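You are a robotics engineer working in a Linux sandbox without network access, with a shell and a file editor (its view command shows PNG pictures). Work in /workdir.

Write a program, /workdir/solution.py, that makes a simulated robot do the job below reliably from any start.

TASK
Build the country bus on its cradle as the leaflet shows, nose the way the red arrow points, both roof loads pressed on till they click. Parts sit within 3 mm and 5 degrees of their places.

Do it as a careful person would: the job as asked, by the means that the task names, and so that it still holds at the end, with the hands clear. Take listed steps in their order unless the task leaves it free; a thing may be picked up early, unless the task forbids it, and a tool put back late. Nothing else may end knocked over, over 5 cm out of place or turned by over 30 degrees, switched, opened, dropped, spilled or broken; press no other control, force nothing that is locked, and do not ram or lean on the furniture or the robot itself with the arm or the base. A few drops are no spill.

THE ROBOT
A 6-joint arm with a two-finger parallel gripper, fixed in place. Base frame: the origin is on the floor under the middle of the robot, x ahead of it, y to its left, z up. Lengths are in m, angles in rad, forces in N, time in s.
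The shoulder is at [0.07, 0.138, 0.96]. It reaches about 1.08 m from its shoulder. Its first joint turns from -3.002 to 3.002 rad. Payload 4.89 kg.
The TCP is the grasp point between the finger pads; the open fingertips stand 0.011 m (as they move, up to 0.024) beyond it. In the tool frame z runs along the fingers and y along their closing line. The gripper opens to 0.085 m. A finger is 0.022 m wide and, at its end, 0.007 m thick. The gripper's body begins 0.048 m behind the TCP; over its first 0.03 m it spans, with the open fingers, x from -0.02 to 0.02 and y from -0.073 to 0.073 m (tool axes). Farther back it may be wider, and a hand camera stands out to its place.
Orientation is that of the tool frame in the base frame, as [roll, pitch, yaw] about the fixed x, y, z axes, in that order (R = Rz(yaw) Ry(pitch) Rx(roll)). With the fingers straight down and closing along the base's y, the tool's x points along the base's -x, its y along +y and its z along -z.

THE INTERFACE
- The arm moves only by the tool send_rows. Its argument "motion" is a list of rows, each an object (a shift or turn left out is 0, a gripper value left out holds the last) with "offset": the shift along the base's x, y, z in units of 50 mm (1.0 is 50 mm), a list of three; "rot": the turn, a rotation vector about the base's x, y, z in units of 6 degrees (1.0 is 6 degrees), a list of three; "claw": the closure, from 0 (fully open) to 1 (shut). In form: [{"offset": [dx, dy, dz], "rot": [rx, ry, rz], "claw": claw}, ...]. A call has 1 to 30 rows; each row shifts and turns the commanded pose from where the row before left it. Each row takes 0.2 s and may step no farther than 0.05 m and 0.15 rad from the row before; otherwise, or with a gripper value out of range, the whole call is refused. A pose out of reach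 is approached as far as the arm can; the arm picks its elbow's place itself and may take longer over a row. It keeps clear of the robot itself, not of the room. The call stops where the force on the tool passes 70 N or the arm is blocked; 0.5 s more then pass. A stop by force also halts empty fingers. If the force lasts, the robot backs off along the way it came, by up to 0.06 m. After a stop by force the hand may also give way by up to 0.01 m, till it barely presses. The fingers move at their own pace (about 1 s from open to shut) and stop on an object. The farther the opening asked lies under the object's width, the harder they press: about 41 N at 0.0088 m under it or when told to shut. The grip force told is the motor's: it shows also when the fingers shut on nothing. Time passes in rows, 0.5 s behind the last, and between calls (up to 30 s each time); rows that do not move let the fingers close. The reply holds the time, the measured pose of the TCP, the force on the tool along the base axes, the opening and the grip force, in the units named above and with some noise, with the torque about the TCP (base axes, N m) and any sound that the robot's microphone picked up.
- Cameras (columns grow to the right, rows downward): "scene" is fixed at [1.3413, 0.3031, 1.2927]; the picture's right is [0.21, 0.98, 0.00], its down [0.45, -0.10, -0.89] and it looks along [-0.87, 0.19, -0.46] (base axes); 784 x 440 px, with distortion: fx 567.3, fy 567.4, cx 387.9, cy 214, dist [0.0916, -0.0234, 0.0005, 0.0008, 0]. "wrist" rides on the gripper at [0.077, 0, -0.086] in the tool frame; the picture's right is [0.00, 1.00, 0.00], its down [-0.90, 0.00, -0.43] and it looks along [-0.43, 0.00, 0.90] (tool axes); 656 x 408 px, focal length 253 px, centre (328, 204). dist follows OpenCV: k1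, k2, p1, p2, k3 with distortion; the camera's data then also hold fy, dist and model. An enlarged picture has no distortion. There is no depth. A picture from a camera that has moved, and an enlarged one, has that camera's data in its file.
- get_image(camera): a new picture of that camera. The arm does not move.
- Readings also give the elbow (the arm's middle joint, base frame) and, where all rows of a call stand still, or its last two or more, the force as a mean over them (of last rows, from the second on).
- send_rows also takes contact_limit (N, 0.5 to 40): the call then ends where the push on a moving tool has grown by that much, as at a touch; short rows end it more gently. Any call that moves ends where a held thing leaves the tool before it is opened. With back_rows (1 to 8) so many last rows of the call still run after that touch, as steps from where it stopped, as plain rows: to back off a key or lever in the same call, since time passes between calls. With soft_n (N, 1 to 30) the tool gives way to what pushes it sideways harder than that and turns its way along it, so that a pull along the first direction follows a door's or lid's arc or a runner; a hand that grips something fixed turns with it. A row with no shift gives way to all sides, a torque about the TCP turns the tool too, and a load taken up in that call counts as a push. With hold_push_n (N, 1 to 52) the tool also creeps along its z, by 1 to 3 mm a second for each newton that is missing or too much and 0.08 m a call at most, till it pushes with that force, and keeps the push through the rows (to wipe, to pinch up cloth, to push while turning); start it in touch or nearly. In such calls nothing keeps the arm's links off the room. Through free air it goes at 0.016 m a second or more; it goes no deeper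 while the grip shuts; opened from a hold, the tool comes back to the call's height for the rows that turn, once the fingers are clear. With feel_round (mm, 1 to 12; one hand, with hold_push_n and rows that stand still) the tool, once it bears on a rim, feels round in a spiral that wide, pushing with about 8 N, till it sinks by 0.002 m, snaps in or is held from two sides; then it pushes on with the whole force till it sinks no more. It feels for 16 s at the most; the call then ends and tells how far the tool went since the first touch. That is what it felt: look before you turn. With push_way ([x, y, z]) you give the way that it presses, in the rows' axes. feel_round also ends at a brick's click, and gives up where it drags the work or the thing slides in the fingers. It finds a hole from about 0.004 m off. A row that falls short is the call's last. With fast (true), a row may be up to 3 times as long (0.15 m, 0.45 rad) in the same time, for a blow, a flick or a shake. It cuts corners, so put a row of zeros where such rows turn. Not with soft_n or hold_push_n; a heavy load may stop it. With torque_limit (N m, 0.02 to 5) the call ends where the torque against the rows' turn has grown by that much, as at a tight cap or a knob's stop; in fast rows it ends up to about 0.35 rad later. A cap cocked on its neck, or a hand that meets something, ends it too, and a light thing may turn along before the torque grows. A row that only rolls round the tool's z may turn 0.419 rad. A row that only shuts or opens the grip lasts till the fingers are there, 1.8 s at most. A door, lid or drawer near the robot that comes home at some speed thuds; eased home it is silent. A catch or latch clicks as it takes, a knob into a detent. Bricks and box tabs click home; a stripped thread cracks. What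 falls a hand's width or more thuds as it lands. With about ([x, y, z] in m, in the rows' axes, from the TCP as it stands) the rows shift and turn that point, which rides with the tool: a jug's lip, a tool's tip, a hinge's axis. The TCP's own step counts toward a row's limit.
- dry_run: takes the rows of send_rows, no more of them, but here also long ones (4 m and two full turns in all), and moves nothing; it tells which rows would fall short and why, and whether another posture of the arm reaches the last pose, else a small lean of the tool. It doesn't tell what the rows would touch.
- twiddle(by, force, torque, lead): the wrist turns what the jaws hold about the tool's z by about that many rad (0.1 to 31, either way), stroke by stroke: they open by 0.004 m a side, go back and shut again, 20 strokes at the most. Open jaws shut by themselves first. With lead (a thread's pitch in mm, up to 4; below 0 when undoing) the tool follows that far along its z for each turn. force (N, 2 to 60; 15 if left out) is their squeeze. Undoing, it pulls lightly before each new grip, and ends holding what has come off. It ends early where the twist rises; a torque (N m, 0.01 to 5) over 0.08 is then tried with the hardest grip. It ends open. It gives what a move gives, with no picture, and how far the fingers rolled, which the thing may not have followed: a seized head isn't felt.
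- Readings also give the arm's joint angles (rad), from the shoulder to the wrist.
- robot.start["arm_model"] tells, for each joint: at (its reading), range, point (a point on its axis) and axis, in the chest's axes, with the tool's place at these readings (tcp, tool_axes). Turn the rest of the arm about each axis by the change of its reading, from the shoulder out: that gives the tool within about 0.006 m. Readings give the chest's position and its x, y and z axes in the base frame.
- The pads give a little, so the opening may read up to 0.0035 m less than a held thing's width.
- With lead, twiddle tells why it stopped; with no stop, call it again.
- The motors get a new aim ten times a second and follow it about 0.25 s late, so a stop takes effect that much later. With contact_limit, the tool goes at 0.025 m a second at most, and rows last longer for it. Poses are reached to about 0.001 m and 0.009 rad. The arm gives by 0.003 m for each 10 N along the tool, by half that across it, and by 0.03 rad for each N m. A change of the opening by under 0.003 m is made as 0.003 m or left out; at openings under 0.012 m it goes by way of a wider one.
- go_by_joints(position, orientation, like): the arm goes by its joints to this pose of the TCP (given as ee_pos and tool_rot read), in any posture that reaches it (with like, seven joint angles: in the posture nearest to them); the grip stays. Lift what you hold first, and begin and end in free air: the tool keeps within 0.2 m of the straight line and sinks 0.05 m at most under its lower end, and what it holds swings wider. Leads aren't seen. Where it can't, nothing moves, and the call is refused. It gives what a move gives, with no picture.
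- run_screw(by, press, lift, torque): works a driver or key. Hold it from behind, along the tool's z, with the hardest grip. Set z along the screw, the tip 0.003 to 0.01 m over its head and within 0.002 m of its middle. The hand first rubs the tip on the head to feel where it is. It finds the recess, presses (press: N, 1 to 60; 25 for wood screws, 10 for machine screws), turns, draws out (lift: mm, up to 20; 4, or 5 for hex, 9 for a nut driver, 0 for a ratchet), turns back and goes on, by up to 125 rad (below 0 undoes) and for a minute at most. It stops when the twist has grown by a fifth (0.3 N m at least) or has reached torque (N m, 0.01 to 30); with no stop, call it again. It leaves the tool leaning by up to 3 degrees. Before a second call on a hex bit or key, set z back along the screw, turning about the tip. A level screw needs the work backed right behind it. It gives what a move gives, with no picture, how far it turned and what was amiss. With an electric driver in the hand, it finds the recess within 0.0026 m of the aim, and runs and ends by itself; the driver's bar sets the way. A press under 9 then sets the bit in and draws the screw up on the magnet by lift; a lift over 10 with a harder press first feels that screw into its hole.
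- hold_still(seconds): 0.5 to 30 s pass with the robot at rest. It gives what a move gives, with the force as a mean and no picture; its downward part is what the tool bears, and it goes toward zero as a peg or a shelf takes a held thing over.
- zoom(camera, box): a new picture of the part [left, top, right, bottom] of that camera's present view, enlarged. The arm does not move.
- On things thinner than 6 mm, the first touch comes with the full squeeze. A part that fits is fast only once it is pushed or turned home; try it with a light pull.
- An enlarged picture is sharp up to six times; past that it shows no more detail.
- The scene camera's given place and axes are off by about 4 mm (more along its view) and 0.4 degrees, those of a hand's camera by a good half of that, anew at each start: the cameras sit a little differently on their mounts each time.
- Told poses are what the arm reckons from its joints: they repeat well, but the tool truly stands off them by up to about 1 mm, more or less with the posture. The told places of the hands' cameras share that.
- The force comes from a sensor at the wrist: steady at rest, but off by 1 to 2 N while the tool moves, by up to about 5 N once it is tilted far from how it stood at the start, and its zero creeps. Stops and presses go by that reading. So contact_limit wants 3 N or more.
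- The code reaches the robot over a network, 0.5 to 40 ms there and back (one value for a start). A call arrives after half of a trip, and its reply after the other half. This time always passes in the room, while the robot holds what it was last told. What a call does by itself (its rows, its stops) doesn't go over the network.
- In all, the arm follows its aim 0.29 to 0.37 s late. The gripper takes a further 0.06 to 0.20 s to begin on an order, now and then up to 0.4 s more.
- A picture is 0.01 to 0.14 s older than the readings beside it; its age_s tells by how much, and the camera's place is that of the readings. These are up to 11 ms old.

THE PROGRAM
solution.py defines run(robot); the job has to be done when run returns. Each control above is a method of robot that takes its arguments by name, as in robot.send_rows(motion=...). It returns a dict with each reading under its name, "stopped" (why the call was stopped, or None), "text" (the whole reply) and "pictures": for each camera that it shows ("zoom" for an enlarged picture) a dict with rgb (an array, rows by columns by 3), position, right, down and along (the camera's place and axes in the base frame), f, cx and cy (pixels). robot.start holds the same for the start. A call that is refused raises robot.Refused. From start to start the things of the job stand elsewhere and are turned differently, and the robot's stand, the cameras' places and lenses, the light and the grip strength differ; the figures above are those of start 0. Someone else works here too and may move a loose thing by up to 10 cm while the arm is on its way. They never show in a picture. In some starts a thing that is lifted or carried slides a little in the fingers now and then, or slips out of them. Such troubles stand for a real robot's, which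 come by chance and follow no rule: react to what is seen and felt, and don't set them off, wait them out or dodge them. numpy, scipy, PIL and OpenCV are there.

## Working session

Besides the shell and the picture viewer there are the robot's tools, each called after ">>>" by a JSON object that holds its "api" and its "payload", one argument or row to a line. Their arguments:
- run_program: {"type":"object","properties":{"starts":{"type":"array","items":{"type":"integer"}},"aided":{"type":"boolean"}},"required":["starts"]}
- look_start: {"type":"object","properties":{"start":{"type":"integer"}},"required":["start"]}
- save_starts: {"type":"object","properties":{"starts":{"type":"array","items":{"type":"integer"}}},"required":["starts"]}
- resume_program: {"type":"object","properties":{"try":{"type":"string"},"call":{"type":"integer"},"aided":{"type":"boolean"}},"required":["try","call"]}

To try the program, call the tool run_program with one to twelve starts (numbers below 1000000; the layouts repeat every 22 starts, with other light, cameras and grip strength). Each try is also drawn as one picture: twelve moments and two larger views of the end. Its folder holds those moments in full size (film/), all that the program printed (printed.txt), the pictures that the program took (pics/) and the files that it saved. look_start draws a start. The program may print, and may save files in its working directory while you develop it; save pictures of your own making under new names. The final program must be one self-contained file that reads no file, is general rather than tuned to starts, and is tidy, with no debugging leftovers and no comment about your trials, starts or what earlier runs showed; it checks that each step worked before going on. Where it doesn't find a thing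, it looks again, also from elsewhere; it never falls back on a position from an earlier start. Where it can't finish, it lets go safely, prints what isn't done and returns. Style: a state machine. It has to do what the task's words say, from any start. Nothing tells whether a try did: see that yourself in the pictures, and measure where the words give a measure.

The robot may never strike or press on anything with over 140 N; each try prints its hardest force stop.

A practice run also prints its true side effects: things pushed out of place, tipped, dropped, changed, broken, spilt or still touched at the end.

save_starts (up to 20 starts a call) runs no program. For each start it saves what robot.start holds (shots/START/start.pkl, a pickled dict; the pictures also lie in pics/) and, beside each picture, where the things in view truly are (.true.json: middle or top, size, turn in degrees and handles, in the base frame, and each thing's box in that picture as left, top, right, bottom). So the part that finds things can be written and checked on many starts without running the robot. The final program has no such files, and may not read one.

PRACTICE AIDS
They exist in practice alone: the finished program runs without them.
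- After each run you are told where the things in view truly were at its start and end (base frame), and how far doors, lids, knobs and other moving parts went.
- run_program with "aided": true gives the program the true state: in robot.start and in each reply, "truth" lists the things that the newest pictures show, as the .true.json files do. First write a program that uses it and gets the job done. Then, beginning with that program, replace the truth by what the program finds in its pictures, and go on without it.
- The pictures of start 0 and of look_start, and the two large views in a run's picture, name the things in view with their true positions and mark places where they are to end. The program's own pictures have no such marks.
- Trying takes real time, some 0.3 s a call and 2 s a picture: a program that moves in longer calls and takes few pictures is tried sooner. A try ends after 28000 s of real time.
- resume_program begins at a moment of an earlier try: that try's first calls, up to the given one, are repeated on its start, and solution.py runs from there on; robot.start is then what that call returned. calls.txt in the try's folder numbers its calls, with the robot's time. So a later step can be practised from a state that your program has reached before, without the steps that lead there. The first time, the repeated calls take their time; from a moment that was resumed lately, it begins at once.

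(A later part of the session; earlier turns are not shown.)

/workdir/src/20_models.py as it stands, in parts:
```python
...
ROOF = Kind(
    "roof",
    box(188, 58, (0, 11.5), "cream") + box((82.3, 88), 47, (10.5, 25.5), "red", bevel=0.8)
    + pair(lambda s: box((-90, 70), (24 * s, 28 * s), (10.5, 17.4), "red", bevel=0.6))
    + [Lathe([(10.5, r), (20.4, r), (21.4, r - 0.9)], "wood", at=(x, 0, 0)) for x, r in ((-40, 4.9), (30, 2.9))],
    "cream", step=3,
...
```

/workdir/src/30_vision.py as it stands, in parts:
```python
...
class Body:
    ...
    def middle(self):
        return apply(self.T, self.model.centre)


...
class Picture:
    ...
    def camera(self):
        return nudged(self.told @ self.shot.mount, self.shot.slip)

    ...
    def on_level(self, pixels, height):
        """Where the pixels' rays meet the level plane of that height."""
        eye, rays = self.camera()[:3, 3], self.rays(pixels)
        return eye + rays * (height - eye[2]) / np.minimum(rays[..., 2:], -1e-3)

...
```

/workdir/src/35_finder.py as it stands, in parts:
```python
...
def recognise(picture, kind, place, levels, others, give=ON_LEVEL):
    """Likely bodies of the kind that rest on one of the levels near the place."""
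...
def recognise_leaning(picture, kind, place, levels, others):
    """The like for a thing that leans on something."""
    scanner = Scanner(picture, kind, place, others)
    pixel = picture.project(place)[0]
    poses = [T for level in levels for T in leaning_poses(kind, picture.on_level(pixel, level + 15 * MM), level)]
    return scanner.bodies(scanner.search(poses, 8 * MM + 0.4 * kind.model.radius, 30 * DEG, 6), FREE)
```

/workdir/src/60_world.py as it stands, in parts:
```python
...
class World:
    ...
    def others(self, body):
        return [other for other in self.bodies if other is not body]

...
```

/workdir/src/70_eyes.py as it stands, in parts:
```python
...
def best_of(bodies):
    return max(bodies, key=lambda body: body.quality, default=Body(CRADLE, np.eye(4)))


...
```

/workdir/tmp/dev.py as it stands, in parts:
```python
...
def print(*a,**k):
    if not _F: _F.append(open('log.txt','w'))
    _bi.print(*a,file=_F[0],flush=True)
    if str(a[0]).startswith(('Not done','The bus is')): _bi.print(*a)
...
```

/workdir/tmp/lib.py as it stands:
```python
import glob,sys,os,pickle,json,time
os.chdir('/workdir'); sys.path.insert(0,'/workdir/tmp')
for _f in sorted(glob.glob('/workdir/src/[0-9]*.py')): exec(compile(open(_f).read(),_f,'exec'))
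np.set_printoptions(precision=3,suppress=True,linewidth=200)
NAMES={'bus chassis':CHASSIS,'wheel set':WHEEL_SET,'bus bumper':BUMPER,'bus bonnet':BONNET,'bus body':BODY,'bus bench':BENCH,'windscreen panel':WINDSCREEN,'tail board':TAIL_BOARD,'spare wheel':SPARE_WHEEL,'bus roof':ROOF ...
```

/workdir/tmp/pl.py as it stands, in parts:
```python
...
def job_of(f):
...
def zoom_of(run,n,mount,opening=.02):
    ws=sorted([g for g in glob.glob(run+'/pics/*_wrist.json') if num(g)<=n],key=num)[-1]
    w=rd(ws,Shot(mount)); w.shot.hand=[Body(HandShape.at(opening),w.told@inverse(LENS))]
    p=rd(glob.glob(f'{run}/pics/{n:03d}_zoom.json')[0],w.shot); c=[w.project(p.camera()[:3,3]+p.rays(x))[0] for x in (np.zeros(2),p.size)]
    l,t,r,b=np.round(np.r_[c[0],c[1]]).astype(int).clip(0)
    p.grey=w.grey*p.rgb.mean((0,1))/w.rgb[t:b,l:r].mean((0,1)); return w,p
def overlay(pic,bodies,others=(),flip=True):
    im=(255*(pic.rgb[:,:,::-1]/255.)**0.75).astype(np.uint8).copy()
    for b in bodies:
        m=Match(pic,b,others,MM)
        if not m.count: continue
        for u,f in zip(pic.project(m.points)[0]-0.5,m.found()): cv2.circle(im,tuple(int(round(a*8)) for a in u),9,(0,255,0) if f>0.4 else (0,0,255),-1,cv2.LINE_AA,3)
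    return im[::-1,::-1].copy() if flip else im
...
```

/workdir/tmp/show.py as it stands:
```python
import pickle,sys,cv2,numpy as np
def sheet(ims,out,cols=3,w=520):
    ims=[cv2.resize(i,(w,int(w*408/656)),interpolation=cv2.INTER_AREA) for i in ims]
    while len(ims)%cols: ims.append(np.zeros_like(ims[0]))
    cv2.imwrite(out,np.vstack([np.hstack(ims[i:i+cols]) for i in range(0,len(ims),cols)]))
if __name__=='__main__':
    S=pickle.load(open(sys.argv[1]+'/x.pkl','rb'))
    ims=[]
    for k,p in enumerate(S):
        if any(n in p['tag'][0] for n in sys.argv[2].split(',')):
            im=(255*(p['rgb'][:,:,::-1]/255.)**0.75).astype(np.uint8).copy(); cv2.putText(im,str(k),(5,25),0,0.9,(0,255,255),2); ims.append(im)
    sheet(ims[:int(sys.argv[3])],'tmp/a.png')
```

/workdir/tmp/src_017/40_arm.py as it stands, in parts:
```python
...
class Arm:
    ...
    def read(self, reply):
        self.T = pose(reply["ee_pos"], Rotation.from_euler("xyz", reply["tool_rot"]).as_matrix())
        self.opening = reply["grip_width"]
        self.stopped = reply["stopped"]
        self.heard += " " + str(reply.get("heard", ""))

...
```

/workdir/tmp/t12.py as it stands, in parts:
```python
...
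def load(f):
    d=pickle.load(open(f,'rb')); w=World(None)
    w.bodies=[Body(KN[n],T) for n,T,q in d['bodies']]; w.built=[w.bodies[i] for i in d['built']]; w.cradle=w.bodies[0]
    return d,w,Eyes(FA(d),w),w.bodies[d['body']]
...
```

```bash
cd /workdir && grep -n -A48 "forget roof" runs/019_start125/log.txt | cut -c1-220; ls runs/019_start125/ov | tail -25; cat src/20_models.py
```

```text
153:[ 672.2 #467]   forget roof [348.7  574.23 935.99]
154-[ 674.1 #468] recover roof -> find cpu 0.0 
155-[ 690.4 #478]   inspect roof False q 0.49 [317.43 593.33 837.6 ] up [ 0.03 -0.   -1.  ] cpu 12.0
156-[ 706.9 #484]   inspect roof False q 0.42 [346.94 707.81 756.46] up [ 0.11  0.33 -0.94] cpu 0.6
157-[ 730.9 #494]   inspect roof False q 0.22 [289.88 580.68 859.16] up [ 0.03  0.   -1.  ] cpu 11.5
158-[ 755.5 #503]   inspect roof True q 0.48 [328.06 593.49 851.04] up [ 0.22 -0.05 -0.97] cpu 9.9
159-[ 755.5 #503]   track_down roof True lacks False cpu 51.1
160-[ 755.5 #503] find roof -> review cpu 51.1 
161-[ 775.2 #515]   review wheel set [-0.32 -0.68 -0.35 -0.12  0.   -0.03] q 0.47
162-[ 775.2 #515]   review wheel set [ 0.32  1.02 -0.58 -0.47  0.   -0.81] q 0.43
163-[ 775.2 #515]   review bumper [ 1.14 -0.42 -0.24 -1.02  2.39 -0.63] q 0.46
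164-[ 775.2 #515]   review bonnet [ 0.38 -0.18 -0.41  0.08 -0.14 -0.14] q 0.71
165-[ 775.2 #515]   review body [ 0.41 -0.21  0.43  0.26  0.1  -0.12] q 0.40
166-[ 775.2 #515]   review bench [ 0.94 -0.31  0.15  0.08 -0.15  1.07] q 0.40
167-[ 775.2 #515]   review bench [ 0.57 -0.43 -0.08 -0.15  0.12 -0.18] q 0.33
168-[ 775.2 #515]   review bench [ 0.58 -1.05 -0.26 -0.36  0.18  0.49] q 0.35
169-[ 775.2 #515]   review tail board [ 0.5   0.03 -0.41 -0.06  0.13  0.06] q 0.49
170-[ 775.2 #515]   review windscreen [ 0.88 -0.29 -0.16 -0.04  0.32 -0.03] q 0.59
171-[ 775.2 #515]   review spare wheel [ 0.39  0.07 -0.93  0.    0.47  0.34] q 0.89
172-[ 775.2 #515] review roof -> find cpu 2.0 
173-[ 788.0 #521]   inspect roof True q 0.45 [324.28 592.44 859.62] up [ 0.25  0.02 -0.97] cpu 8.1
174-[ 788.0 #521] plan roof -> pick cpu 9.0 w58 c0.1+0.7+1.7 lean 35>55 open 72 seat=False tip
175-[ 811.4 #527] pick roof -> carry cpu 0.1 opening 58.0 of 58.0
176-[ 823.5 #531]   held q 0.31 [-2.23  0.91  2.64 -0.06  0.4   0.07] slip [0. 0. 0.] cpu 1.4
177-[ 826.8 #534]   held q 0.17 [-2.44  1.11  2.57 -0.1   0.62  0.2 ] slip [0. 0. 0.] cpu 1.4
178-[ 826.8 #534] align TROUBLE the roof does not show in the fingers
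179-align: the roof does not show in the fingers
180-[ 830.0 #535] recover roof -> carry cpu 0.0 
181-[ 831.7 #538]   held q 0.27 [-2.46  0.76  2.45  0.05  0.72  0.12] slip [0. 0. 0.] cpu 1.4
182-[ 835.0 #541]   held q 0.14 [-2.65  0.84  2.33  0.04  0.9   0.22] slip [0. 0. 0.] cpu 1.5
183-[ 835.0 #541] align TROUBLE the roof does not show in the fingers
184-align: the roof does not show in the fingers
185-[ 838.2 #542] recover roof -> carry cpu 0.0 
186-[ 839.9 #545]   held q 0.24 [-2.74  1.03  2.29  0.05  0.78  0.18] slip [0. 0. 0.] cpu 1.4
187-[ 843.2 #548]   held q 0.14 [-2.8   0.84  2.14  0.02  1.08  0.28] slip [0. 0. 0.] cpu 1.4
188-[ 843.2 #548] align TROUBLE the roof does not show in the fingers
189-align: the roof does not show in the fingers
190-[ 846.3 #549] recover roof -> divert cpu 0.0 
191-[ 846.3 #549] divert roof -> carry cpu 0.6 
192-[ 858.8 #553]   held q 0.79 [-9.07  0.21 11.3  -0.24  2.19  0.35] slip [-0.1   0.04  0.01] cpu 0.4
193-[ 860.6 #556]   held q 0.79 [-9.1  -0.06 11.47 -0.26  2.44  0.34] slip [-0.08  0.03  0.01] cpu 0.2
194-[ 862.6 #557] insert roof -> release cpu 0.0 [ 0.19  0.02 -2.65 -0.07  0.13 -0.36]
195-[ 865.8 #559] release roof -> find cpu 0.0 
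196-[ 869.1 #562]   inspect roof True q 0.81 [470.48 312.85 753.21] up [0.   0.01 1.  ] cpu 0.6
197-[ 869.1 #562] plan roof -> pick cpu 0.3 w58 c0.8+0.2+0.0 lean 0>0 open 72 seat=True
198-[ 878.1 #568] pick roof -> carry cpu 0.1 opening 58.0 of 58.0
199-[ 883.7 #571]   held q 0.75 [-0.06 -0.4  -0.05 -0.13  0.2  -0.07] slip [-0.04 -0.01  0.04] cpu 0.6
200-[ 886.5 #574]   held q 0.75 [-0.27 -0.55 -0.01 -0.12  0.22 -0.02] slip [-0.06  0.   -0.01] cpu 0.6
201-[ 889.3 #575]    stop: row 7: touch 5.0 F [0.3 0.4 0.3] w 0.058 
0494_insp_roof.jpg
0503_insp_roof.jpg
0515_review.jpg
0521_insp_roof.jpg
0531_held_roof.jpg
0534_held_roof.jpg
0538_held_roof.jpg
0541_held_roof.jpg
0545_held_roof.jpg
0548_held_roof.jpg
0553_held_roof.jpg
0556_held_roof.jpg
0562_insp_roof.jpg
0571_held_roof.jpg
0574_held_roof.jpg
0579_ver_roof.jpg
0582_insp_sack.jpg
0592_held_sack.jpg
0595_held_sack.jpg
0600_ver_sack.jpg
0606_insp_churn.jpg
0616_held_churn.jpg
0619_held_churn.jpg
0624_ver_churn.jpg
0641_review.jpg


# ---------------------------------------------------------------- the kit

def pair(make):
    """The pieces that make(side) gives for both sides."""
    return [piece for side in (-1, 1) for piece in make(side)]


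def patch(x, y, z, normal, colour):
    """A rectangular print; its span along the normal is a single place."""
    corners = [[x, b, c] for b, c in ((y[0], z[0]), (y[1], z[0]), (y[1], z[1]), (y[0], z[1]))] if normal[0] else \
              [[a, y, c] for a, c in ((x[0], z[0]), (x[1], z[0]), (x[1], z[1]), (x[0], z[1]))]
    return [Print(corners, normal, colour)]


def turns(axis, count, about=(0, 0, 0)):
    """The poses that split a full turn about the axis into equal steps."""
    about = np.array(about, float) * MM
    return [pose(about - R @ about, R) for R in (turn(axis * 2 * np.pi * k / count) for k in range(count))]


@dataclass
class Site:
    """Two faces that the fingers can take: their middle (mm), normal, distance (mm) and a cost."""
    at: tuple
    axis: np.ndarray
    width: float
    cost: float = 0.0
    curved: bool = False


class Kind:
    """A sort of thing: its shape, the colours that give it away, its symmetries and its grip sites.

    Where it looks much the same both ways round, telling gives the lines of sight that settle it.
    """

    def __init__(self, name, pieces, keys, twins=(np.eye(4),), sites=(), step=2.0, count=1, telling=()):
        self.name, self.keys, self.sites, self.count, self.telling = name, keys.split(), sites, count, telling
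        self.model, self.twins = Model(pieces, step), np.array(twins)
        self.rests = self._rests() if sites else [np.eye(4)]

    def _rests(self):
        """The poses in which it can lie on a table at height zero."""
        hull, weight = Solid(self.model.corners, ""), self.model.skin.mean(0)
        rests = []
        for plane in sorted(hull.planes, key=lambda plane: -np.abs(plane[:3]).max()):
            down = plane[:3]
            foot = weight - (weight @ down + plane[3]) * down
            around = foot + 1.5 * MM * np.array([T[:3, :2] @ [1, 0] for T in turns(Z, 8)]) @ align(Z, down).T
            known = any((self.twins[:, :3, :3] @ down @ -rest[2, :3]).max() > np.cos(14 * DEG) for rest in rests)
            if hull.depth(around).max() < 0.01 * MM and not known and norm(foot - weight) < 45 * MM:
                rests.append(pose(-Z * plane[3], align(down, -Z)))
        return rests

    def wobble(self, T):
        """A cost for leaving the thing at this pose on a table: high if it rolls or tips easily."""
        corners, weight = apply(T, self.model.corners), apply(T, self.model.skin.mean(0))
        foot = corners[corners[:, 2] < corners[:, 2].min() + 0.3 * MM]
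        sides = ConvexHull(foot[:, :2], qhull_options="QJ").equations
        tipping = -(sides[:, :2] @ weight[:2] + sides[:, 2]).max() / (weight[2] - foot[0, 2])
        return 4 * max(0.0, 1 - tipping / 0.3)

    def twin_near(self, T, other):
        """Of the poses that look the same as T, the one that is turned least from the other."""
        twins = T @ self.twins
        best = twins[np.argmax((twins[:, :3, :3] * other[:3, :3]).sum((1, 2)))]
        if len(twins) < ROUND:
            return best
        axis = best[:3, :3] @ unit(rotvec(self.twins[1]))
        return pose(best[:3, 3], turn(axis * (difference(other, best)[3:] @ axis)) @ best[:3, :3])


def round_twins(axis, flip=None):
    flips = [np.eye(4)] if flip is None else turns(flip, 2)
    return [F @ T for F in flips for T in turns(axis, ROUND)]


ROUND = 24

CRADLE = Kind(
    "cradle",
    box(270, 110, (0, 10), "wood", bevel=0.8) + box(210, 28, (9, 26), "wood", bevel=0.6)
    + box(60, 14, (24, 32), "wood", top=1.3)
    + [Print([(35, -46.2, 10), (80.6, -46.2, 10), (80.6, -39.8, 10), (35, -39.8, 10)], Z, "red"),
       Print([(80.6, -52, 10), (105.1, -43, 10), (80.6, -34, 10)], Z, "red")]
    + [Lathe([(9, 3.2), (10.5, 3.2)], "silver", at=(x, y, 0)) for x in (-126, 126) for y in (-46, 46)],
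    "wood", step=4)

RACK = Kind(
    "rack",
    pocketed((-17, 142.6), 64, (0, 15.6), "wood",
             [((x - 7.1, x + 7.1), width, (6, 40)) for x, width in ((0, 50), (70.2, 50), (124, 36))]),
    "wood", step=4)

CHASSIS = Kind(
    "chassis",
    box(230, 35, (0, 6.8), "black") + box((-115, -71.7), 35, (6.8, 30.8), "black", top=1.3)
    + box((-64.4, 81.5), 35, (6.8, 30.8), "black", top=1.3)
    + pocketed((88.9, 115), 35, (6.8, 30.8), "black", [((97, 120), 17.5, (11.5, 21))])
    + box((-56, -6), 16, (28, 36), "wood", top=1.3) + box((64.5, 79.5), 23, (28, 36), "wood", top=1.3),
    "black", step=3,
    sites=[Site((x, 0, 21), Y, 35, abs(x) / 40) for x in (-40, -20, 0, 20, 40)]
    + [Site((0, 0, 7), Y, 35, 1.5)] + [Site((x, y, 15.4), Z, 30.8, x / 40) for x in (10, 40) for y in (-9, 9)])

WHEEL_SET = Kind(
    "wheel set",
    [Lathe([(-19, 3), (19, 3)], "silver", Y)]
    + pair(lambda s: [Lathe([(19, 17.9), (21, 19.9), (27, 19.9), (29, 17.9)], "black", s * Y),
                      Lathe([(18.85, 10.1), (29.15, 10.1)], "yellow", s * Y)]),
    "black", round_twins(Y, X), count=2,
    sites=[Site((0, 0, 0), Y, 58), Site((0, 24, 0), X, 39.8, 1.5, True)])

BUMPER = Kind(
    "bumper",
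    box((0, 8.2), 56, (0, 14), "silver", bevel=1.0) + box((-17, 2), 14.2, (0, 7.8), "wood", bevel=0.6),
    "wood silver", step=1.5,
    sites=[Site((4.1, 0, 7), Y, 56), Site((4.1, 0, 7), Z, 14, 0.5), Site((4.1, 19.5, 7), X, 8.2, 1.0),
           Site((4.1, -19.5, 7), X, 8.2, 1.0), Site((-10, 0, 3.9), Y, 14.2, 1.0), Site((-10, 0, 3.9), Z, 7.8, 1.0)])

BONNET = Kind(
    "bonnet",
    box(54, 40, (0, 27.8), "red") + pair(lambda s: box((-24, 22), (20.5 * s, 29 * s), (0, 7.4), "yellow", bevel=1.9))
    + patch(27, (-9.4, 9.4), (2.2, 23), X, "black"),
    "red", telling=(X, -X),
    sites=[Site((0, 0, 19), Y, 40), Site((0, 0, 16), X, 54, 0.3), Site((0, 0, 14), Z, 27.8, 0.5)])

BODY = Kind(
    "body",
    box(178, 58, (0, 9.4), "blue")
    + pair(lambda s: [piece for a, b in ((11.5, 30.5), (53.5, 72.6), (85.4, 89))
                      for piece in box((a * s, b * s), 52, (9.4, 19.2), "blue", top=1.3)])
    + pair(lambda s: box(175, (23.6 * s, 27 * s), (9.4, 19.2), "blue", top=1.3)
           + box(178, (25.1 * s, 29 * s), (9.4, 30), "blue", bevel=0.5)
           + [mark for z in (2, 25.2) for mark in patch((-86, 86), 29 * s, (z, z + 2), s * Y, "any")]
           + [Print([(34.4 * k + x, 29 * s, 14.5 + z) for x, z in ((-17, 0), (0, -8.9), (17, 0), (0, 8.9))], s * Y, "any")
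              for k in range(-2, 3)]),
    "blue", turns(Z, 2), step=3,
    sites=[Site((x, 0, 19), Y, 58, x / 30) for x in (0, 15, 30, 45, 75)] + [Site((x, 0, 8), Y, 58, 1.5 + x / 30) for x in (0, 75)]
    + [Site((x, y, 17), X, width, cost) for x, width, cost in ((0, 61, 1.2), (71.25, 35.5, 2.0)) for y in (-5, 5)]
    + [Site((0, 27, 15), Z, 30, 2.0)])

BENCH = Kind(
    "bench",
    box(22, 46, (0, 18.4), "orange", bevel=0.6) + box((-11, -5.4), 46, (17, 42), "orange", bevel=0.6),
    "orange", count=3,
    sites=[Site((-8.2, 0, 31), X, 5.6, 0.2), Site((-8.2, 0, 32), Y, 46), Site((-2, 0, 12), Y, 46),
           Site((0, 0, 10), X, 22, 0.3), Site((-8.2, 0, 21), Z, 42, 1.0)])

PANEL_SITES = [Site((0, 0, 54), Y, 46), Site((0, 0, 56), X, 12, 0.1), Site((0, 0, 42), Y, 46, 0.3),
               Site((0, 0, 30), Y, 46, 0.6), Site((0, 0, 34), Z, 68, 1.0)]

WINDSCREEN = Kind(
    "windscreen",
    box(12, 46, (0, 68), "yellow", top=1.3, foot=0.8)
    + pair(lambda s: pair(lambda t: patch(6 * s, (1.3 * t, 19.4 * t), (34.2, 57.2), s * X, "any"))),
    "yellow", turns(Z, 2), sites=PANEL_SITES)

TAIL_BOARD = Kind(
    "tail board",
    box(12, 46, (0, 68), "green", top=1.3, foot=0.8) + patch(-6, (-21, 21), (48.3, 60.3), -X, "any")
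    + [Lathe([(5, 3.5), (22, 3.5), (23, 2.5)], "wood", -X, (0, 0, 28.1))],
    "green", sites=PANEL_SITES)

SPARE_WHEEL = Kind(
    "spare wheel",
    [Lathe([(-6, 15.9), (6, 15.9)], "black", X), Lathe([(-6.2, 9.1), (6.2, 9.1)], "yellow", X),
     Lathe([(-6.3, 4.1), (6.3, 4.1)], "any", X)],
    "black", round_twins(X, Z), step=1.5,
    sites=[Site((0, 0, 0), Y, 31.8, 0, True), Site((0, 0, 0), X, 12.4, 0.5)])

ROOF = Kind(
    "roof",
    box(188, 58, (0, 11.5), "cream") + box((82.3, 88), 47, (10.5, 25.5), "red", bevel=0.8)
    + pair(lambda s: box((-90, 70), (24 * s, 28 * s), (10.5, 17.4), "red", bevel=0.6))
    + [Lathe([(10.5, r), (20.4, r), (21.4, r - 0.9)], "wood", at=(x, 0, 0)) for x, r in ((-40, 4.9), (30, 2.9))],
    "cream", step=3,
    sites=[Site((x, 0, 7), Y, 58, abs(x) / 30) for x in (-75, -45, -30, -15, 0, 15, 30, 45, 75)]
    + [Site((0, y, 8.7), Z, 17.4, 2.0) for y in (-26, 26)])

SACK = Kind(
    "sack",
    [Lathe([(0, 15.7), (3, 17.9), (10, 18.3), (18, 18), (24, 14.1), (27.5, 11.2), (29, 6.3), (33.5, 9)], "tan", rounded=True),
     Lathe([(8.5, 18.35), (12.5, 18.35)], "any")],
    "tan", round_twins(Z), step=1.5, sites=[Site((0, 0, 12), Y, 36, 0, True), Site((0, 0, 16.8), Z, 33.5, 1.0)])

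CHURN = Kind(
    "churn",
    [Lathe([(0, 13), (20, 13), (28.6, 6.9), (32, 6.9)], "silver", rounded=True), Lathe([(32, 10), (35, 10)], "silver")],
    "silver", round_twins(Z), step=1.5, sites=[Site((0, 0, 12), Y, 26, 0, True), Site((0, 0, 17.5), Z, 35, 1.0)])

KIT = [CHASSIS, BODY, ROOF, BENCH, BONNET, WINDSCREEN, TAIL_BOARD, WHEEL_SET, SPARE_WHEEL, SACK, BUMPER, CHURN]
```

```bash
cd /workdir && cat tmp/sh.py; python3 tmp/sh.py runs/019_start125 478,503,521,531,553,562 3 620
```

```text
import sys,cv2,glob
sys.path.insert(0,'/workdir/tmp')
from show import sheet
d=sys.argv[1]; ims=[]
for n in sys.argv[2].split(','):
    f=sorted(glob.glob(f'{d}/ov/{int(n):04d}_*'))[0]; im=cv2.imread(f); cv2.putText(im,n,(5,25),0,0.9,(0,255,255),2); ims.append(im)
sheet(ims,'/workdir/tmp/a.png',int(sys.argv[3]) if len(sys.argv)>3 else 3,int(sys.argv[4]) if len(sys.argv)>4 else 520)
```

View /workdir/tmp/a.png

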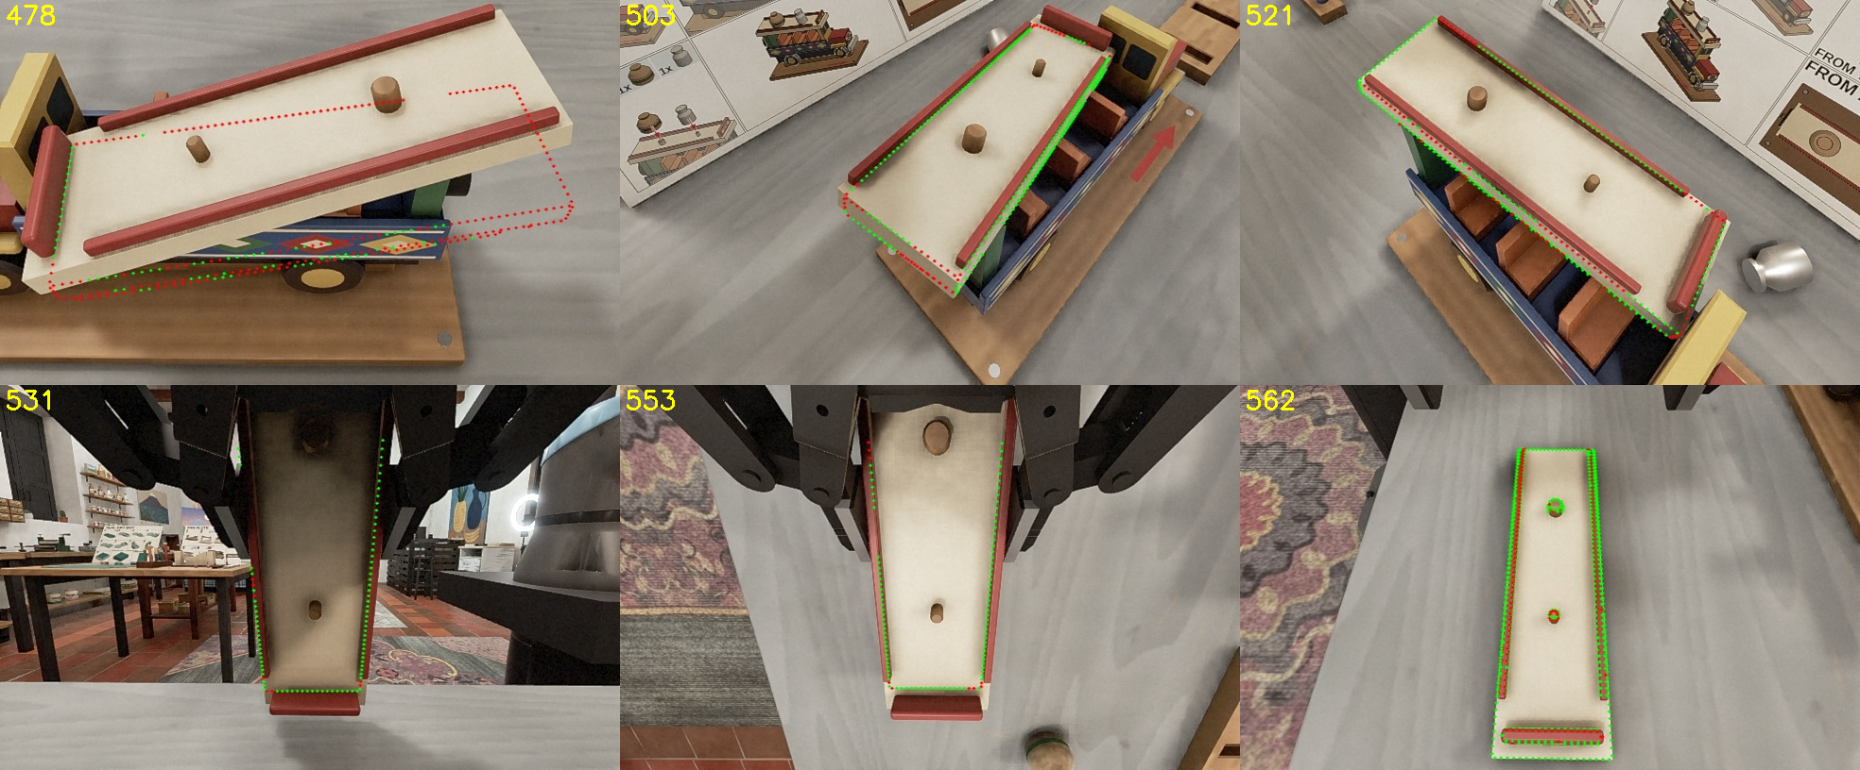

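```bash
cd /workdir && ls runs/019_start125/pics | grep json | tail -95 | tr '\n' ' '; ls runs/019_start125/snap | tail -20 | tr '\n' ' '; sed -n '465,525p' runs/019_start125/calls.txt | cut -c1-100; cat src/30_vision.py
```

```text
506_zoom.json 514_wrist.json 515_zoom.json 516_zoom.json 518_wrist.json 519_zoom.json 522_wrist.json 523_zoom.json 525_wrist.json 526_zoom.json 528_wrist.json 529_zoom.json 531_wrist.json 532_zoom.json 533_zoom.json 535_wrist.json 536_zoom.json 539_wrist.json 540_zoom.json 542_wrist.json 543_zoom.json 545_wrist.json 546_zoom.json 548_wrist.json 549_zoom.json 551_wrist.json 552_zoom.json 554_wrist.json 555_zoom.json 558_wrist.json 559_zoom.json 561_wrist.json 562_zoom.json 564_wrist.json 565_zoom.json 567_wrist.json 568_zoom.json 570_wrist.json 571_zoom.json 578_wrist.json 579_zoom.json 581_wrist.json 582_zoom.json 585_wrist.json 586_zoom.json 588_wrist.json 589_zoom.json 592_wrist.json 593_zoom.json 595_wrist.json 596_zoom.json 600_wrist.json 601_zoom.json 603_wrist.json 604_zoom.json 610_wrist.json 611_zoom.json 613_wrist.json 614_zoom.json 619_wrist.json 620_zoom.json 622_wrist.json 623_zoom.json 627_wrist.json 628_zoom.json 630_wrist.json 631_zoom.json 635_wrist.json 636_zoom.json 641_wrist.json 642_zoom.json 644_wrist.json 645_zoom.json 649_wrist.json 650_zoom.json 652_wrist.json 653_zoom.json 655_wrist.json 656_zoom.json 658_wrist.json 659_zoom.json 666_wrist.json 667_zoom.json 669_wrist.json 670_zoom.json 674_wrist.json 675_zoom.json 682_wrist.json 683_zoom.json 685_wrist.json 686_zoom.json 688_wrist.json 689_zoom.json 691_wrist.json 692_zoom.json 0459_plan.pkl 0521_plan.pkl 0531_held.pkl 0534_held.pkl 0538_held.pkl 0541_held.pkl 0545_held.pkl 0548_held.pkl 0553_held.pkl 0556_held.pkl 0562_plan.pkl 0571_held.pkl 0574_held.pkl 0582_plan.pkl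 0592_held.pkl 0595_held.pkl 0606_plan.pkl 0616_held.pkl 0619_held.pkl relief.pkl 465 665.9 s send_rows
466 670.5 s send_rows
467 672.2 s send_rows
468 674.1 s send_rows
469 676.0 s send_rows
470 676.0 s get_image
471 676.1 s zoom
472 676.7 s zoom
473 681.9 s send_rows
474 681.9 s get_image
475 681.9 s zoom
476 690.4 s send_rows
477 690.4 s get_image
478 690.4 s zoom
479 701.5 s send_rows
480 701.5 s get_image
481 701.5 s zoom
482 706.9 s send_rows
483 706.9 s get_image
484 706.9 s zoom
485 711.8 s send_rows
486 711.8 s get_image
487 711.8 s zoom
488 713.4 s zoom
489 722.5 s send_rows
490 722.5 s get_image
491 722.5 s zoom
492 730.9 s send_rows
493 730.9 s get_image
494 730.9 s zoom
495 742.8 s send_rows
496 742.8 s get_image
497 742.9 s zoom
498 749.0 s send_rows
499 749.0 s get_image
500 749.1 s zoom
501 755.5 s send_rows
502 755.5 s get_image
503 755.6 s zoom
504 765.6 s send_rows
505 765.6 s get_image
506 765.7 s zoom
507 768.8 s send_rows
508 768.8 s get_image
509 768.9 s zoom
510 772.0 s send_rows
511 772.0 s get_image
512 772.0 s zoom
513 775.2 s send_rows
514 775.2 s get_image
515 775.2 s zoom
516 780.7 s send_rows
517 780.7 s get_image
518 780.8 s zoom
519 788.0 s send_rows
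520 788.0 s get_image
521 788.0 s zoom
522 805.5 s send_rows
523 805.5 s get_image
524 805.5 s zoom
525 808.2 s send_rows


# ---------------------------------------------------------------- pictures and pose fitting

class Body:
    """A thing of some kind, or a bare shape, at a pose."""

    def __init__(self, kind, T):
        self.kind, self.model, self.T = kind, getattr(kind, "model", kind), T
        self.quality = 0.0

    def cloud(self):
        return apply(self.T, self.model.cloud)

    def share_in(self, other):
        """How much of this body lies well inside the other."""
        if norm(self.middle() - other.middle()) > self.model.radius + other.model.radius:
            return 0.0
        core = apply(inverse(other.T) @ self.T, self.model.skin - 2 * MM * self.model.skin_normals)
        return np.mean(other.model.colour_at(core) != "")

    def cuts(self, other):
        return self.share_in(other) > 0.05

    def middle(self):
        return apply(self.T, self.model.centre)


class Shot:
    """One standpoint of a camera. Its slip is how far it truly stands off its told place."""

    def __init__(self, mount=None, hand=()):
        self.mount = np.eye(4) if mount is None else mount
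        self.hand = list(hand)
        self.slip = np.zeros(6)


class Picture:
    def __init__(self, data, shot):
        self.shot, self.f, self.centre = shot, data["f"], np.array([data["cx"], data["cy"]])
        self.rgb = np.ascontiguousarray(data["rgb"], np.uint8)
        if data.get("dist") is not None:
            K = np.array([[self.f, 0, data["cx"]], [0, data.get("fy", self.f), data["cy"]], [0, 0, 1]])
            self.rgb = cv2.undistort(self.rgb, K, np.array(data["dist"], float))
        axes = Rotation.from_matrix(np.array([data["right"], data["down"], data["along"]]).T)
        self.told = pose(data["position"], axes.as_matrix())
        self.size = np.array(self.rgb.shape[1::-1])
        self.grey = table_grey(self.rgb)
        self._slopes = self._tints = None

    def camera(self):
        return nudged(self.told @ self.shot.mount, self.shot.slip)

    def project(self, points):
        """The points' pixels and depths."""
        q = apply(inverse(self.camera()), points)
        depth = np.maximum(q[..., 2], 1e-3)
        return q[..., :2] / depth[..., None] * self.f + self.centre, depth

    def rays(self, pixels):
        flat = (np.asarray(pixels, float) - self.centre) / self.f
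        return np.concatenate([flat, np.ones_like(flat[..., :1])], -1) @ self.camera()[:3, :3].T

    def shows(self, pixels, margin=3):
        return ((pixels > margin) & (pixels < self.size - 1 - margin)).all(-1)

    def on_level(self, pixels, height):
        """Where the pixels' rays meet the level plane of that height."""
        eye, rays = self.camera()[:3, 3], self.rays(pixels)
        return eye + rays * (height - eye[2]) / np.minimum(rays[..., 2:], -1e-3)

    def reduced(self, factor):
        """A coarser copy."""
        small = copy.copy(self)
        small.rgb = cv2.resize(self.rgb, None, fx=1 / factor, fy=1 / factor, interpolation=cv2.INTER_AREA)
        small.f, small.centre, small.size = self.f / factor, self.centre / factor, np.array(small.rgb.shape[1::-1])
        small._slopes = small._tints = None
        return small

    def slopes(self):
        """The colour gradients across and down, on a scale that lifts the dark tones."""
        if self._slopes is None:
            tone = cv2.GaussianBlur((self.rgb.astype(np.float32) / 255 + 0.02) ** 0.7, (0, 0), 0.9)
            self._slopes = [cv2.Scharr(tone, -1, dx, 1 - dx, scale=1 / 32) for dx in (1, 0)]
        return self._slopes

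    def tints(self):
        """Hue, saturation and value, with the table's grey as white."""
        if self._tints is None:
            smooth = cv2.GaussianBlur(self.rgb.astype(np.float32), (0, 0), 0.8)
            grey = self.grey.astype(np.float32)
            self._tints = cv2.cvtColor(stretched(smooth) / stretched(grey), cv2.COLOR_RGB2HSV)
            self._tints[..., 2] = (smooth / grey).max(2)
        return self._tints

    def silhouette(self, solids, T):
        """Which pixels the solids cover at that pose, and a rim round them."""
        mask = np.zeros(self.rgb.shape[:2], np.uint8)
        for solid in solids:
            pixels, depth = self.project(apply(T, solid.corners))
            if depth.min() > 5 * MM:
                cv2.fillConvexPoly(mask, cv2.convexHull(np.floor(pixels).astype(np.int32)), 1)
        return cv2.dilate(mask, np.ones((5, 5), np.uint8)) > 0


def stretched(rgb):
    """Undoes the way in which a camera squeezes bright tones, which would shift their hues."""
    return rgb + 2.44 * np.maximum(rgb - 105, 0) ** 3 / 255 ** 2


def table_grey(rgb):
    """The colour of the commonest grey in a picture, which is the table's."""
    pixels = rgb[::5, ::5].reshape(-1, 3).clip(1).astype(float)
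    chroma = np.log(pixels) - np.log(pixels).mean(1, keepdims=True)
    usable, grey = (pixels.min(1) > 50) & (pixels.max(1) < 250), np.full(3, 128.0)
    for radius in (0.25, 0.15, 0.08, 0.05, 0.05):
        near = usable & (np.linalg.norm(chroma - np.log(grey) + np.log(grey).mean(), axis=1) < radius)
        if near.any():
            grey = np.median(pixels[near], 0)
    return grey


def sample(image, pixels):
    """The image's values at a 2-d array of pixel positions, given from the picture's corner."""
    return cv2.remap(image, (pixels - 0.5).astype(np.float32), None, cv2.INTER_LINEAR)


def in_sight(picture, points, bodies):
    """Which of the points are in the picture and hidden by none of the bodies."""
    eye = picture.camera()[:3, 3]
    seen = picture.shows(picture.project(points)[0])
    for body in list(bodies) + picture.shot.hand:
        which = np.flatnonzero(seen)
        to = body.middle() - eye
        if len(which) and (to @ to - (unit(points[which] - eye) @ to) ** 2).min() < body.model.radius ** 2:
            seen[which] = ~hidden_by(body.model.solids, body.T, eye, points[which])
    return seen


def visible_edges(picture, body, others, most=None):
    """The body's edge samples in the picture: points, normals in the picture and rim flags."""
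    eye = picture.camera()[:3, 3]
    points, tangents, rim = body.model.outline(apply(inverse(body.T), eye))
    points, tangents = apply(body.T, points), tangents @ body.T[:3, :3].T
    keep = np.abs((unit(points - eye) * tangents).sum(1)) < 0.95
    if most:
        keep &= np.arange(len(keep)) * 0.618034 % 1 < 2 * most / len(body.model.edge_rows)
    keep[keep] = in_sight(picture, points[keep], [body] + [b for b in others if b is not body])
    points, tangents = points[keep], tangents[keep]
    along = unit(picture.project(points + tangents * 0.1 * MM)[0] - picture.project(points)[0])
    return points, along[:, ::-1] * [-1, 1], rim[keep]


EDGE_CONTRAST = 0.012


class Match:
    """The edges that a picture shows near a body's own edges."""

    def __init__(self, picture, body, others, reach):
        self.picture, self.body = picture, body
        self.points, normals, self.rim = visible_edges(picture, body, others)
        self.count = len(self.points)
        if not self.count:
            return
        pixels, depth = picture.project(self.points)
        self.pixels, self.normals, self.pixel = pixels, normals, depth / picture.f
        span = int(np.clip(reach / np.median(self.pixel), 3, 60)) + 1
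        line = pixels[:, None] + normals[:, None] * np.arange(-span, span + 1)[:, None]
        side = normals[:, None, ::-1] * [-1.5, 1.5]
        gx, gy = (sum(sample(g, line + k * side) for k in (-1, 0, 1)) / 3 for g in picture.slopes())
        nx, ny = normals[:, 0, None, None], normals[:, 1, None, None]
        response = np.linalg.norm(gx * nx + gy * ny, axis=2) - 0.7 * np.linalg.norm(gy * nx - gx * ny, axis=2)
        before, here, after = response[:, :-2], response[:, 1:-1], response[:, 2:]
        peaks = np.where((here > before) & (here >= after), np.maximum(here, 0), 0)
        where = np.arange(1 - span, span) + 0.5 * (before - after) / np.minimum(before + after - 2 * here, -1e-9)
        best = np.argsort(-peaks, axis=1)[:, :5]
        height = np.take_along_axis(peaks, best, 1)
        self.strength = height ** 2 / (height ** 2 + EDGE_CONTRAST ** 2)
        self.offsets = np.where(height > 0, np.take_along_axis(where, best, 1), 0) * self.pixel[:, None]
        flat = (pixels - picture.centre) / picture.f
        self.across = np.c_[normals, -(normals * flat).sum(1)] @ picture.camera()[:3, :3].T

    def jacobian(self, pivot):
        return np.c_[self.across, np.cross(self.points - pivot, self.across)]

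    def pull(self, moved, blur):
        """For each sample, the offset of the edge that it belongs to and a weight."""
        blur = np.maximum(blur, 0.8 * self.pixel)[:, None]
        like = self.strength * np.exp(-0.5 * ((self.offsets - moved[:, None]) / blur) ** 2)
        total = like.sum(1) + 1e-12
        noise = np.hypot(0.6 * MM, 1.5 * self.pixel) * np.sqrt(2 * MM / self.body.model.step)
        return (like * self.offsets).sum(1) / total, total / (total + 0.15) / noise ** 2

    def found(self):
        """For each sample, how surely the picture has an edge right there."""
        close = np.abs(self.offsets) < np.maximum(0.5 * MM, 1.1 * self.pixel)[:, None]
        return (self.strength * close).max(1)


def leeway(shift, angle, R=None):
    """The information matrix of a pose that is known to these sigmas, in the axes R."""
    axes = np.kron(np.eye(2), np.eye(3) if R is None else R[:3, :3])
    return axes @ np.diag(np.r_[np.broadcast_to(shift, 3), np.broadcast_to(angle, 3)] ** -2.0) @ axes.T


def fit(pictures, loose, fixed=(), others=(), reach=2 * MM, slip=None, mount=None):
    """Moves the loose bodies till their edges lie on those in the pictures.

    loose maps each body to the leeway of its present pose. The fixed bodies are matched but stay
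    put; the others only hide things. With slip or mount (leeways) each shot's standpoint, or the
    camera's place on the hand, is fitted too.
    """
    shots = list(dict.fromkeys(picture.shot for picture in pictures))
    index = {item: 6 * k for k, item in enumerate(list(loose) + (shots if slip is not None else []))}
    size = 6 * len(index) + 6
    prior = np.zeros((size, size))
    for item, k in index.items():
        prior[k:k + 6, k:k + 6] = loose.get(item, slip)
    prior[-6:, -6:] = leeway(1e-7, 1e-7) if mount is None else mount
    scene = list(dict.fromkeys([*loose, *fixed, *others]))
    total = np.zeros(size)
    blurs = [reach]
    while blurs[-1] > 0.25 * MM:
        blurs.append(max(blurs[-1] * 0.5, 0.25 * MM))
    for blur in blurs:
        terms = []
        for picture in pictures:
            camera = picture.camera()
            for body in [*loose, *fixed]:
                match = Match(picture, body, scene, 2.5 * blur + 0.5 * MM)
                if not match.count:
                    continue
                J = np.zeros((match.count, size))
                by_camera = -match.jacobian(camera[:3, 3])
                J[:, -6:] = by_camera @ np.kron(np.eye(2), camera[:3, :3])
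                if body in index:
                    J[:, index[body]:index[body] + 6] = match.jacobian(body.T[:3, 3])
                if picture.shot in index:
                    J[:, index[picture.shot]:index[picture.shot] + 6] = by_camera
                terms.append((match, J))
        step = np.zeros(size)
        for share in (1.0, 1.0, 0.85, 0.85, 0.7, 0.7, 0.6, 0.6):
            H, g = prior.copy(), -prior @ total
            for match, J in terms:
                offset, weight = match.pull(J @ step, blur * share)
                H += J.T @ (J * weight[:, None])
                g += J.T @ (weight * offset)
            step = np.linalg.solve(H, g)
        total += step
        for item, k in index.items():
            if item in loose:
                item.T = nudged(item.T, step[k:k + 6])
            else:
                item.slip = item.slip + step[k:k + 6]
        if mount is not None:
            shots[0].mount[:] = shots[0].mount @ nudged(np.eye(4), step[-6:])


def edge_support(pictures, body, others):
    """How much of the body's visible outline the pictures bear out, on the whole and on its weakest side."""
    compass = np.array([np.cos(np.arange(8) * np.pi / 4), np.sin(np.arange(8) * np.pi / 4)])
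    found, weights, sides = [], [], []
    for picture in pictures:
        match = Match(picture, body, others, MM)
        if match.count:
            outward = np.sign((match.normals * (match.pixels - match.pixels.mean(0))).sum(1, keepdims=True))
            found.append(match.found())
            weights.append(np.where(match.rim, 1.0, 0.4))
            sides.append(np.maximum(outward * match.normals @ compass, 0) ** 2)
    if not found:
        return 0.0
    found, weights = np.concatenate(found), np.concatenate(weights)
    sides, whole = np.vstack(sides) * weights[:, None], found @ weights / weights.sum()
    return float(np.sqrt(whole * ((found @ sides + whole / 2) / (sides.sum(0) + 0.5)).min()))
```

```bash
cd /workdir && cat > tmp/t26.py <<'EOF'
exec(open('/workdir/tmp/pl.py').read())
run='runs/019_start125'
j=job_of(run+'/snap/0521_plan.pkl'); d=pickle.load(open(run+'/snap/0521_plan.pkl','rb')); w=j.world
roof=j.body; others=w.others(roof); ims=[]
for n in map(int,sys.argv[1].split(',')):
    wide,p=zoom_of(run,n,d['mount'],0.085); eye=p.camera()[:3,3]
    place=p.on_level(p.size/2,w.table+0.015)
    levels=w.levels(place,eye,roof); t=time.process_time()
    b0=best_of(recognise(p,ROOF,place,levels,others)); t1=time.process_time()
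    bs=recognise_leaning(p,ROOF,place,levels,others); b=best_of(bs)
    print(n,(np.array(levels)-w.table)*1e3,f'flat {b0.quality:.2f} lean {b.quality:.2f}',b.middle()*1e3,b.T[2,:3],f'{t1-t:.1f} {time.process_time()-t1:.1f}',[round(x.quality,2) for x in bs])
    ims.append(overlay(p,[b],others))
sheet(ims,'tmp/a.png',3,600)
EOF
ls runs/019_start125/pics | grep zoom.json | awk -F_ '$1>500 && $1<570{printf "%s ",$1}'; OMP_NUM_THREADS=1 python3 tmp/t26.py 515,519,523,532,536,540,546,549,568
```

```text
503 506 515 516 519 523 526 529 532 533 536 540 543 546 549 552 555 559 562 565 568 515 [0.] flat 0.08 lean 0.20 [332.342 608.867 780.287] [-0.164 -0.076 -0.984] 0.6 1.1 [np.float64(0.14), np.float64(0.2), np.float64(0.2), np.float64(0.11), np.float64(0.11), np.float64(0.1)]
519 [  0.     25.876  31.939  66.026  75.865  84.511 108.106 133.948  56.636  61.878] flat 0.23 lean 0.49 [333.394 592.844 845.866] [-0.25  -0.012 -0.968] 4.0 7.7 [np.float64(0.18), np.float64(0.25), np.float64(0.49), np.float64(0.27), np.float64(0.12), np.float64(0.1)]
523 [ 0.     9.799 25.829 66.013 75.846 86.601 32.633 56.631 38.772] flat 0.24 lean 0.30 [326.009 588.035 868.62 ] [-0.279  0.096  0.956] 3.4 6.7 [np.float64(0.3), np.float64(0.25)]
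532 [0.] flat 0.12 lean 0.08 [374.491 620.045 757.108] [ 0.026  0.18  -0.983] 0.6 1.1 [np.float64(0.07), np.float64(0.06), np.float64(0.08), np.float64(0.03), np.float64(0.04), np.float64(0.02)]
536 [  0.     25.829  65.997  75.771  84.508 108.093 133.932  32.633  56.591  61.878  38.772] flat 0.18 lean 0.32 [333.82  588.437 830.377] [-0.022  0.029 -0.999] 4.5 8.7 [np.float64(0.28), np.float64(0.19), np.float64(0.23), np.float64(0.32), np.float64(0.09), np.float64(0.07)]
540 [  0.      9.72   65.948  75.752 108.012  56.556] flat 0.25 lean 0.23 [319.517 586.958 860.743] [ 0.041 -0.181 -0.983] 2.5 5.0 [np.float64(0.15), np.float64(0.12), np.float64(0.17), np.float64(0.17), np.float64(0.23), np.float64(0.14)]
546 [ 0.     9.722 65.964 75.749 86.565] flat 0.19 lean 0.34 [324.165 590.942 876.96 ] [ 0.198 -0.051  0.979] 2.2 4.2 [np.float64(0.34), np.float64(0.17), np.float64(0.23), np.float64(0.26), np.float64(0.22), np.float64(0.08)]
549 [  0.      9.833  75.758  86.565 133.938 109.618] flat 0.30 lean 0.26 [300.654 585.891 871.677] [-0.564  0.015 -0.826] 2.5 4.7 [np.float64(0.19), np.float64(0.15), np.float64(0.18), np.float64(0.12), np.float64(0.22), np.float64(0.26)]
568 [  0.      9.846  66.074  75.883  84.53  108.106] flat 0.21 lean 0.28 [318.255 600.001 847.835] [ 0.481  0.073 -0.874] 2.4 4.7 [np.float64(0.18), np.float64(0.23), np.float64(0.22), np.float64(0.16), np.float64(0.26), np.float64(0.28)]
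```

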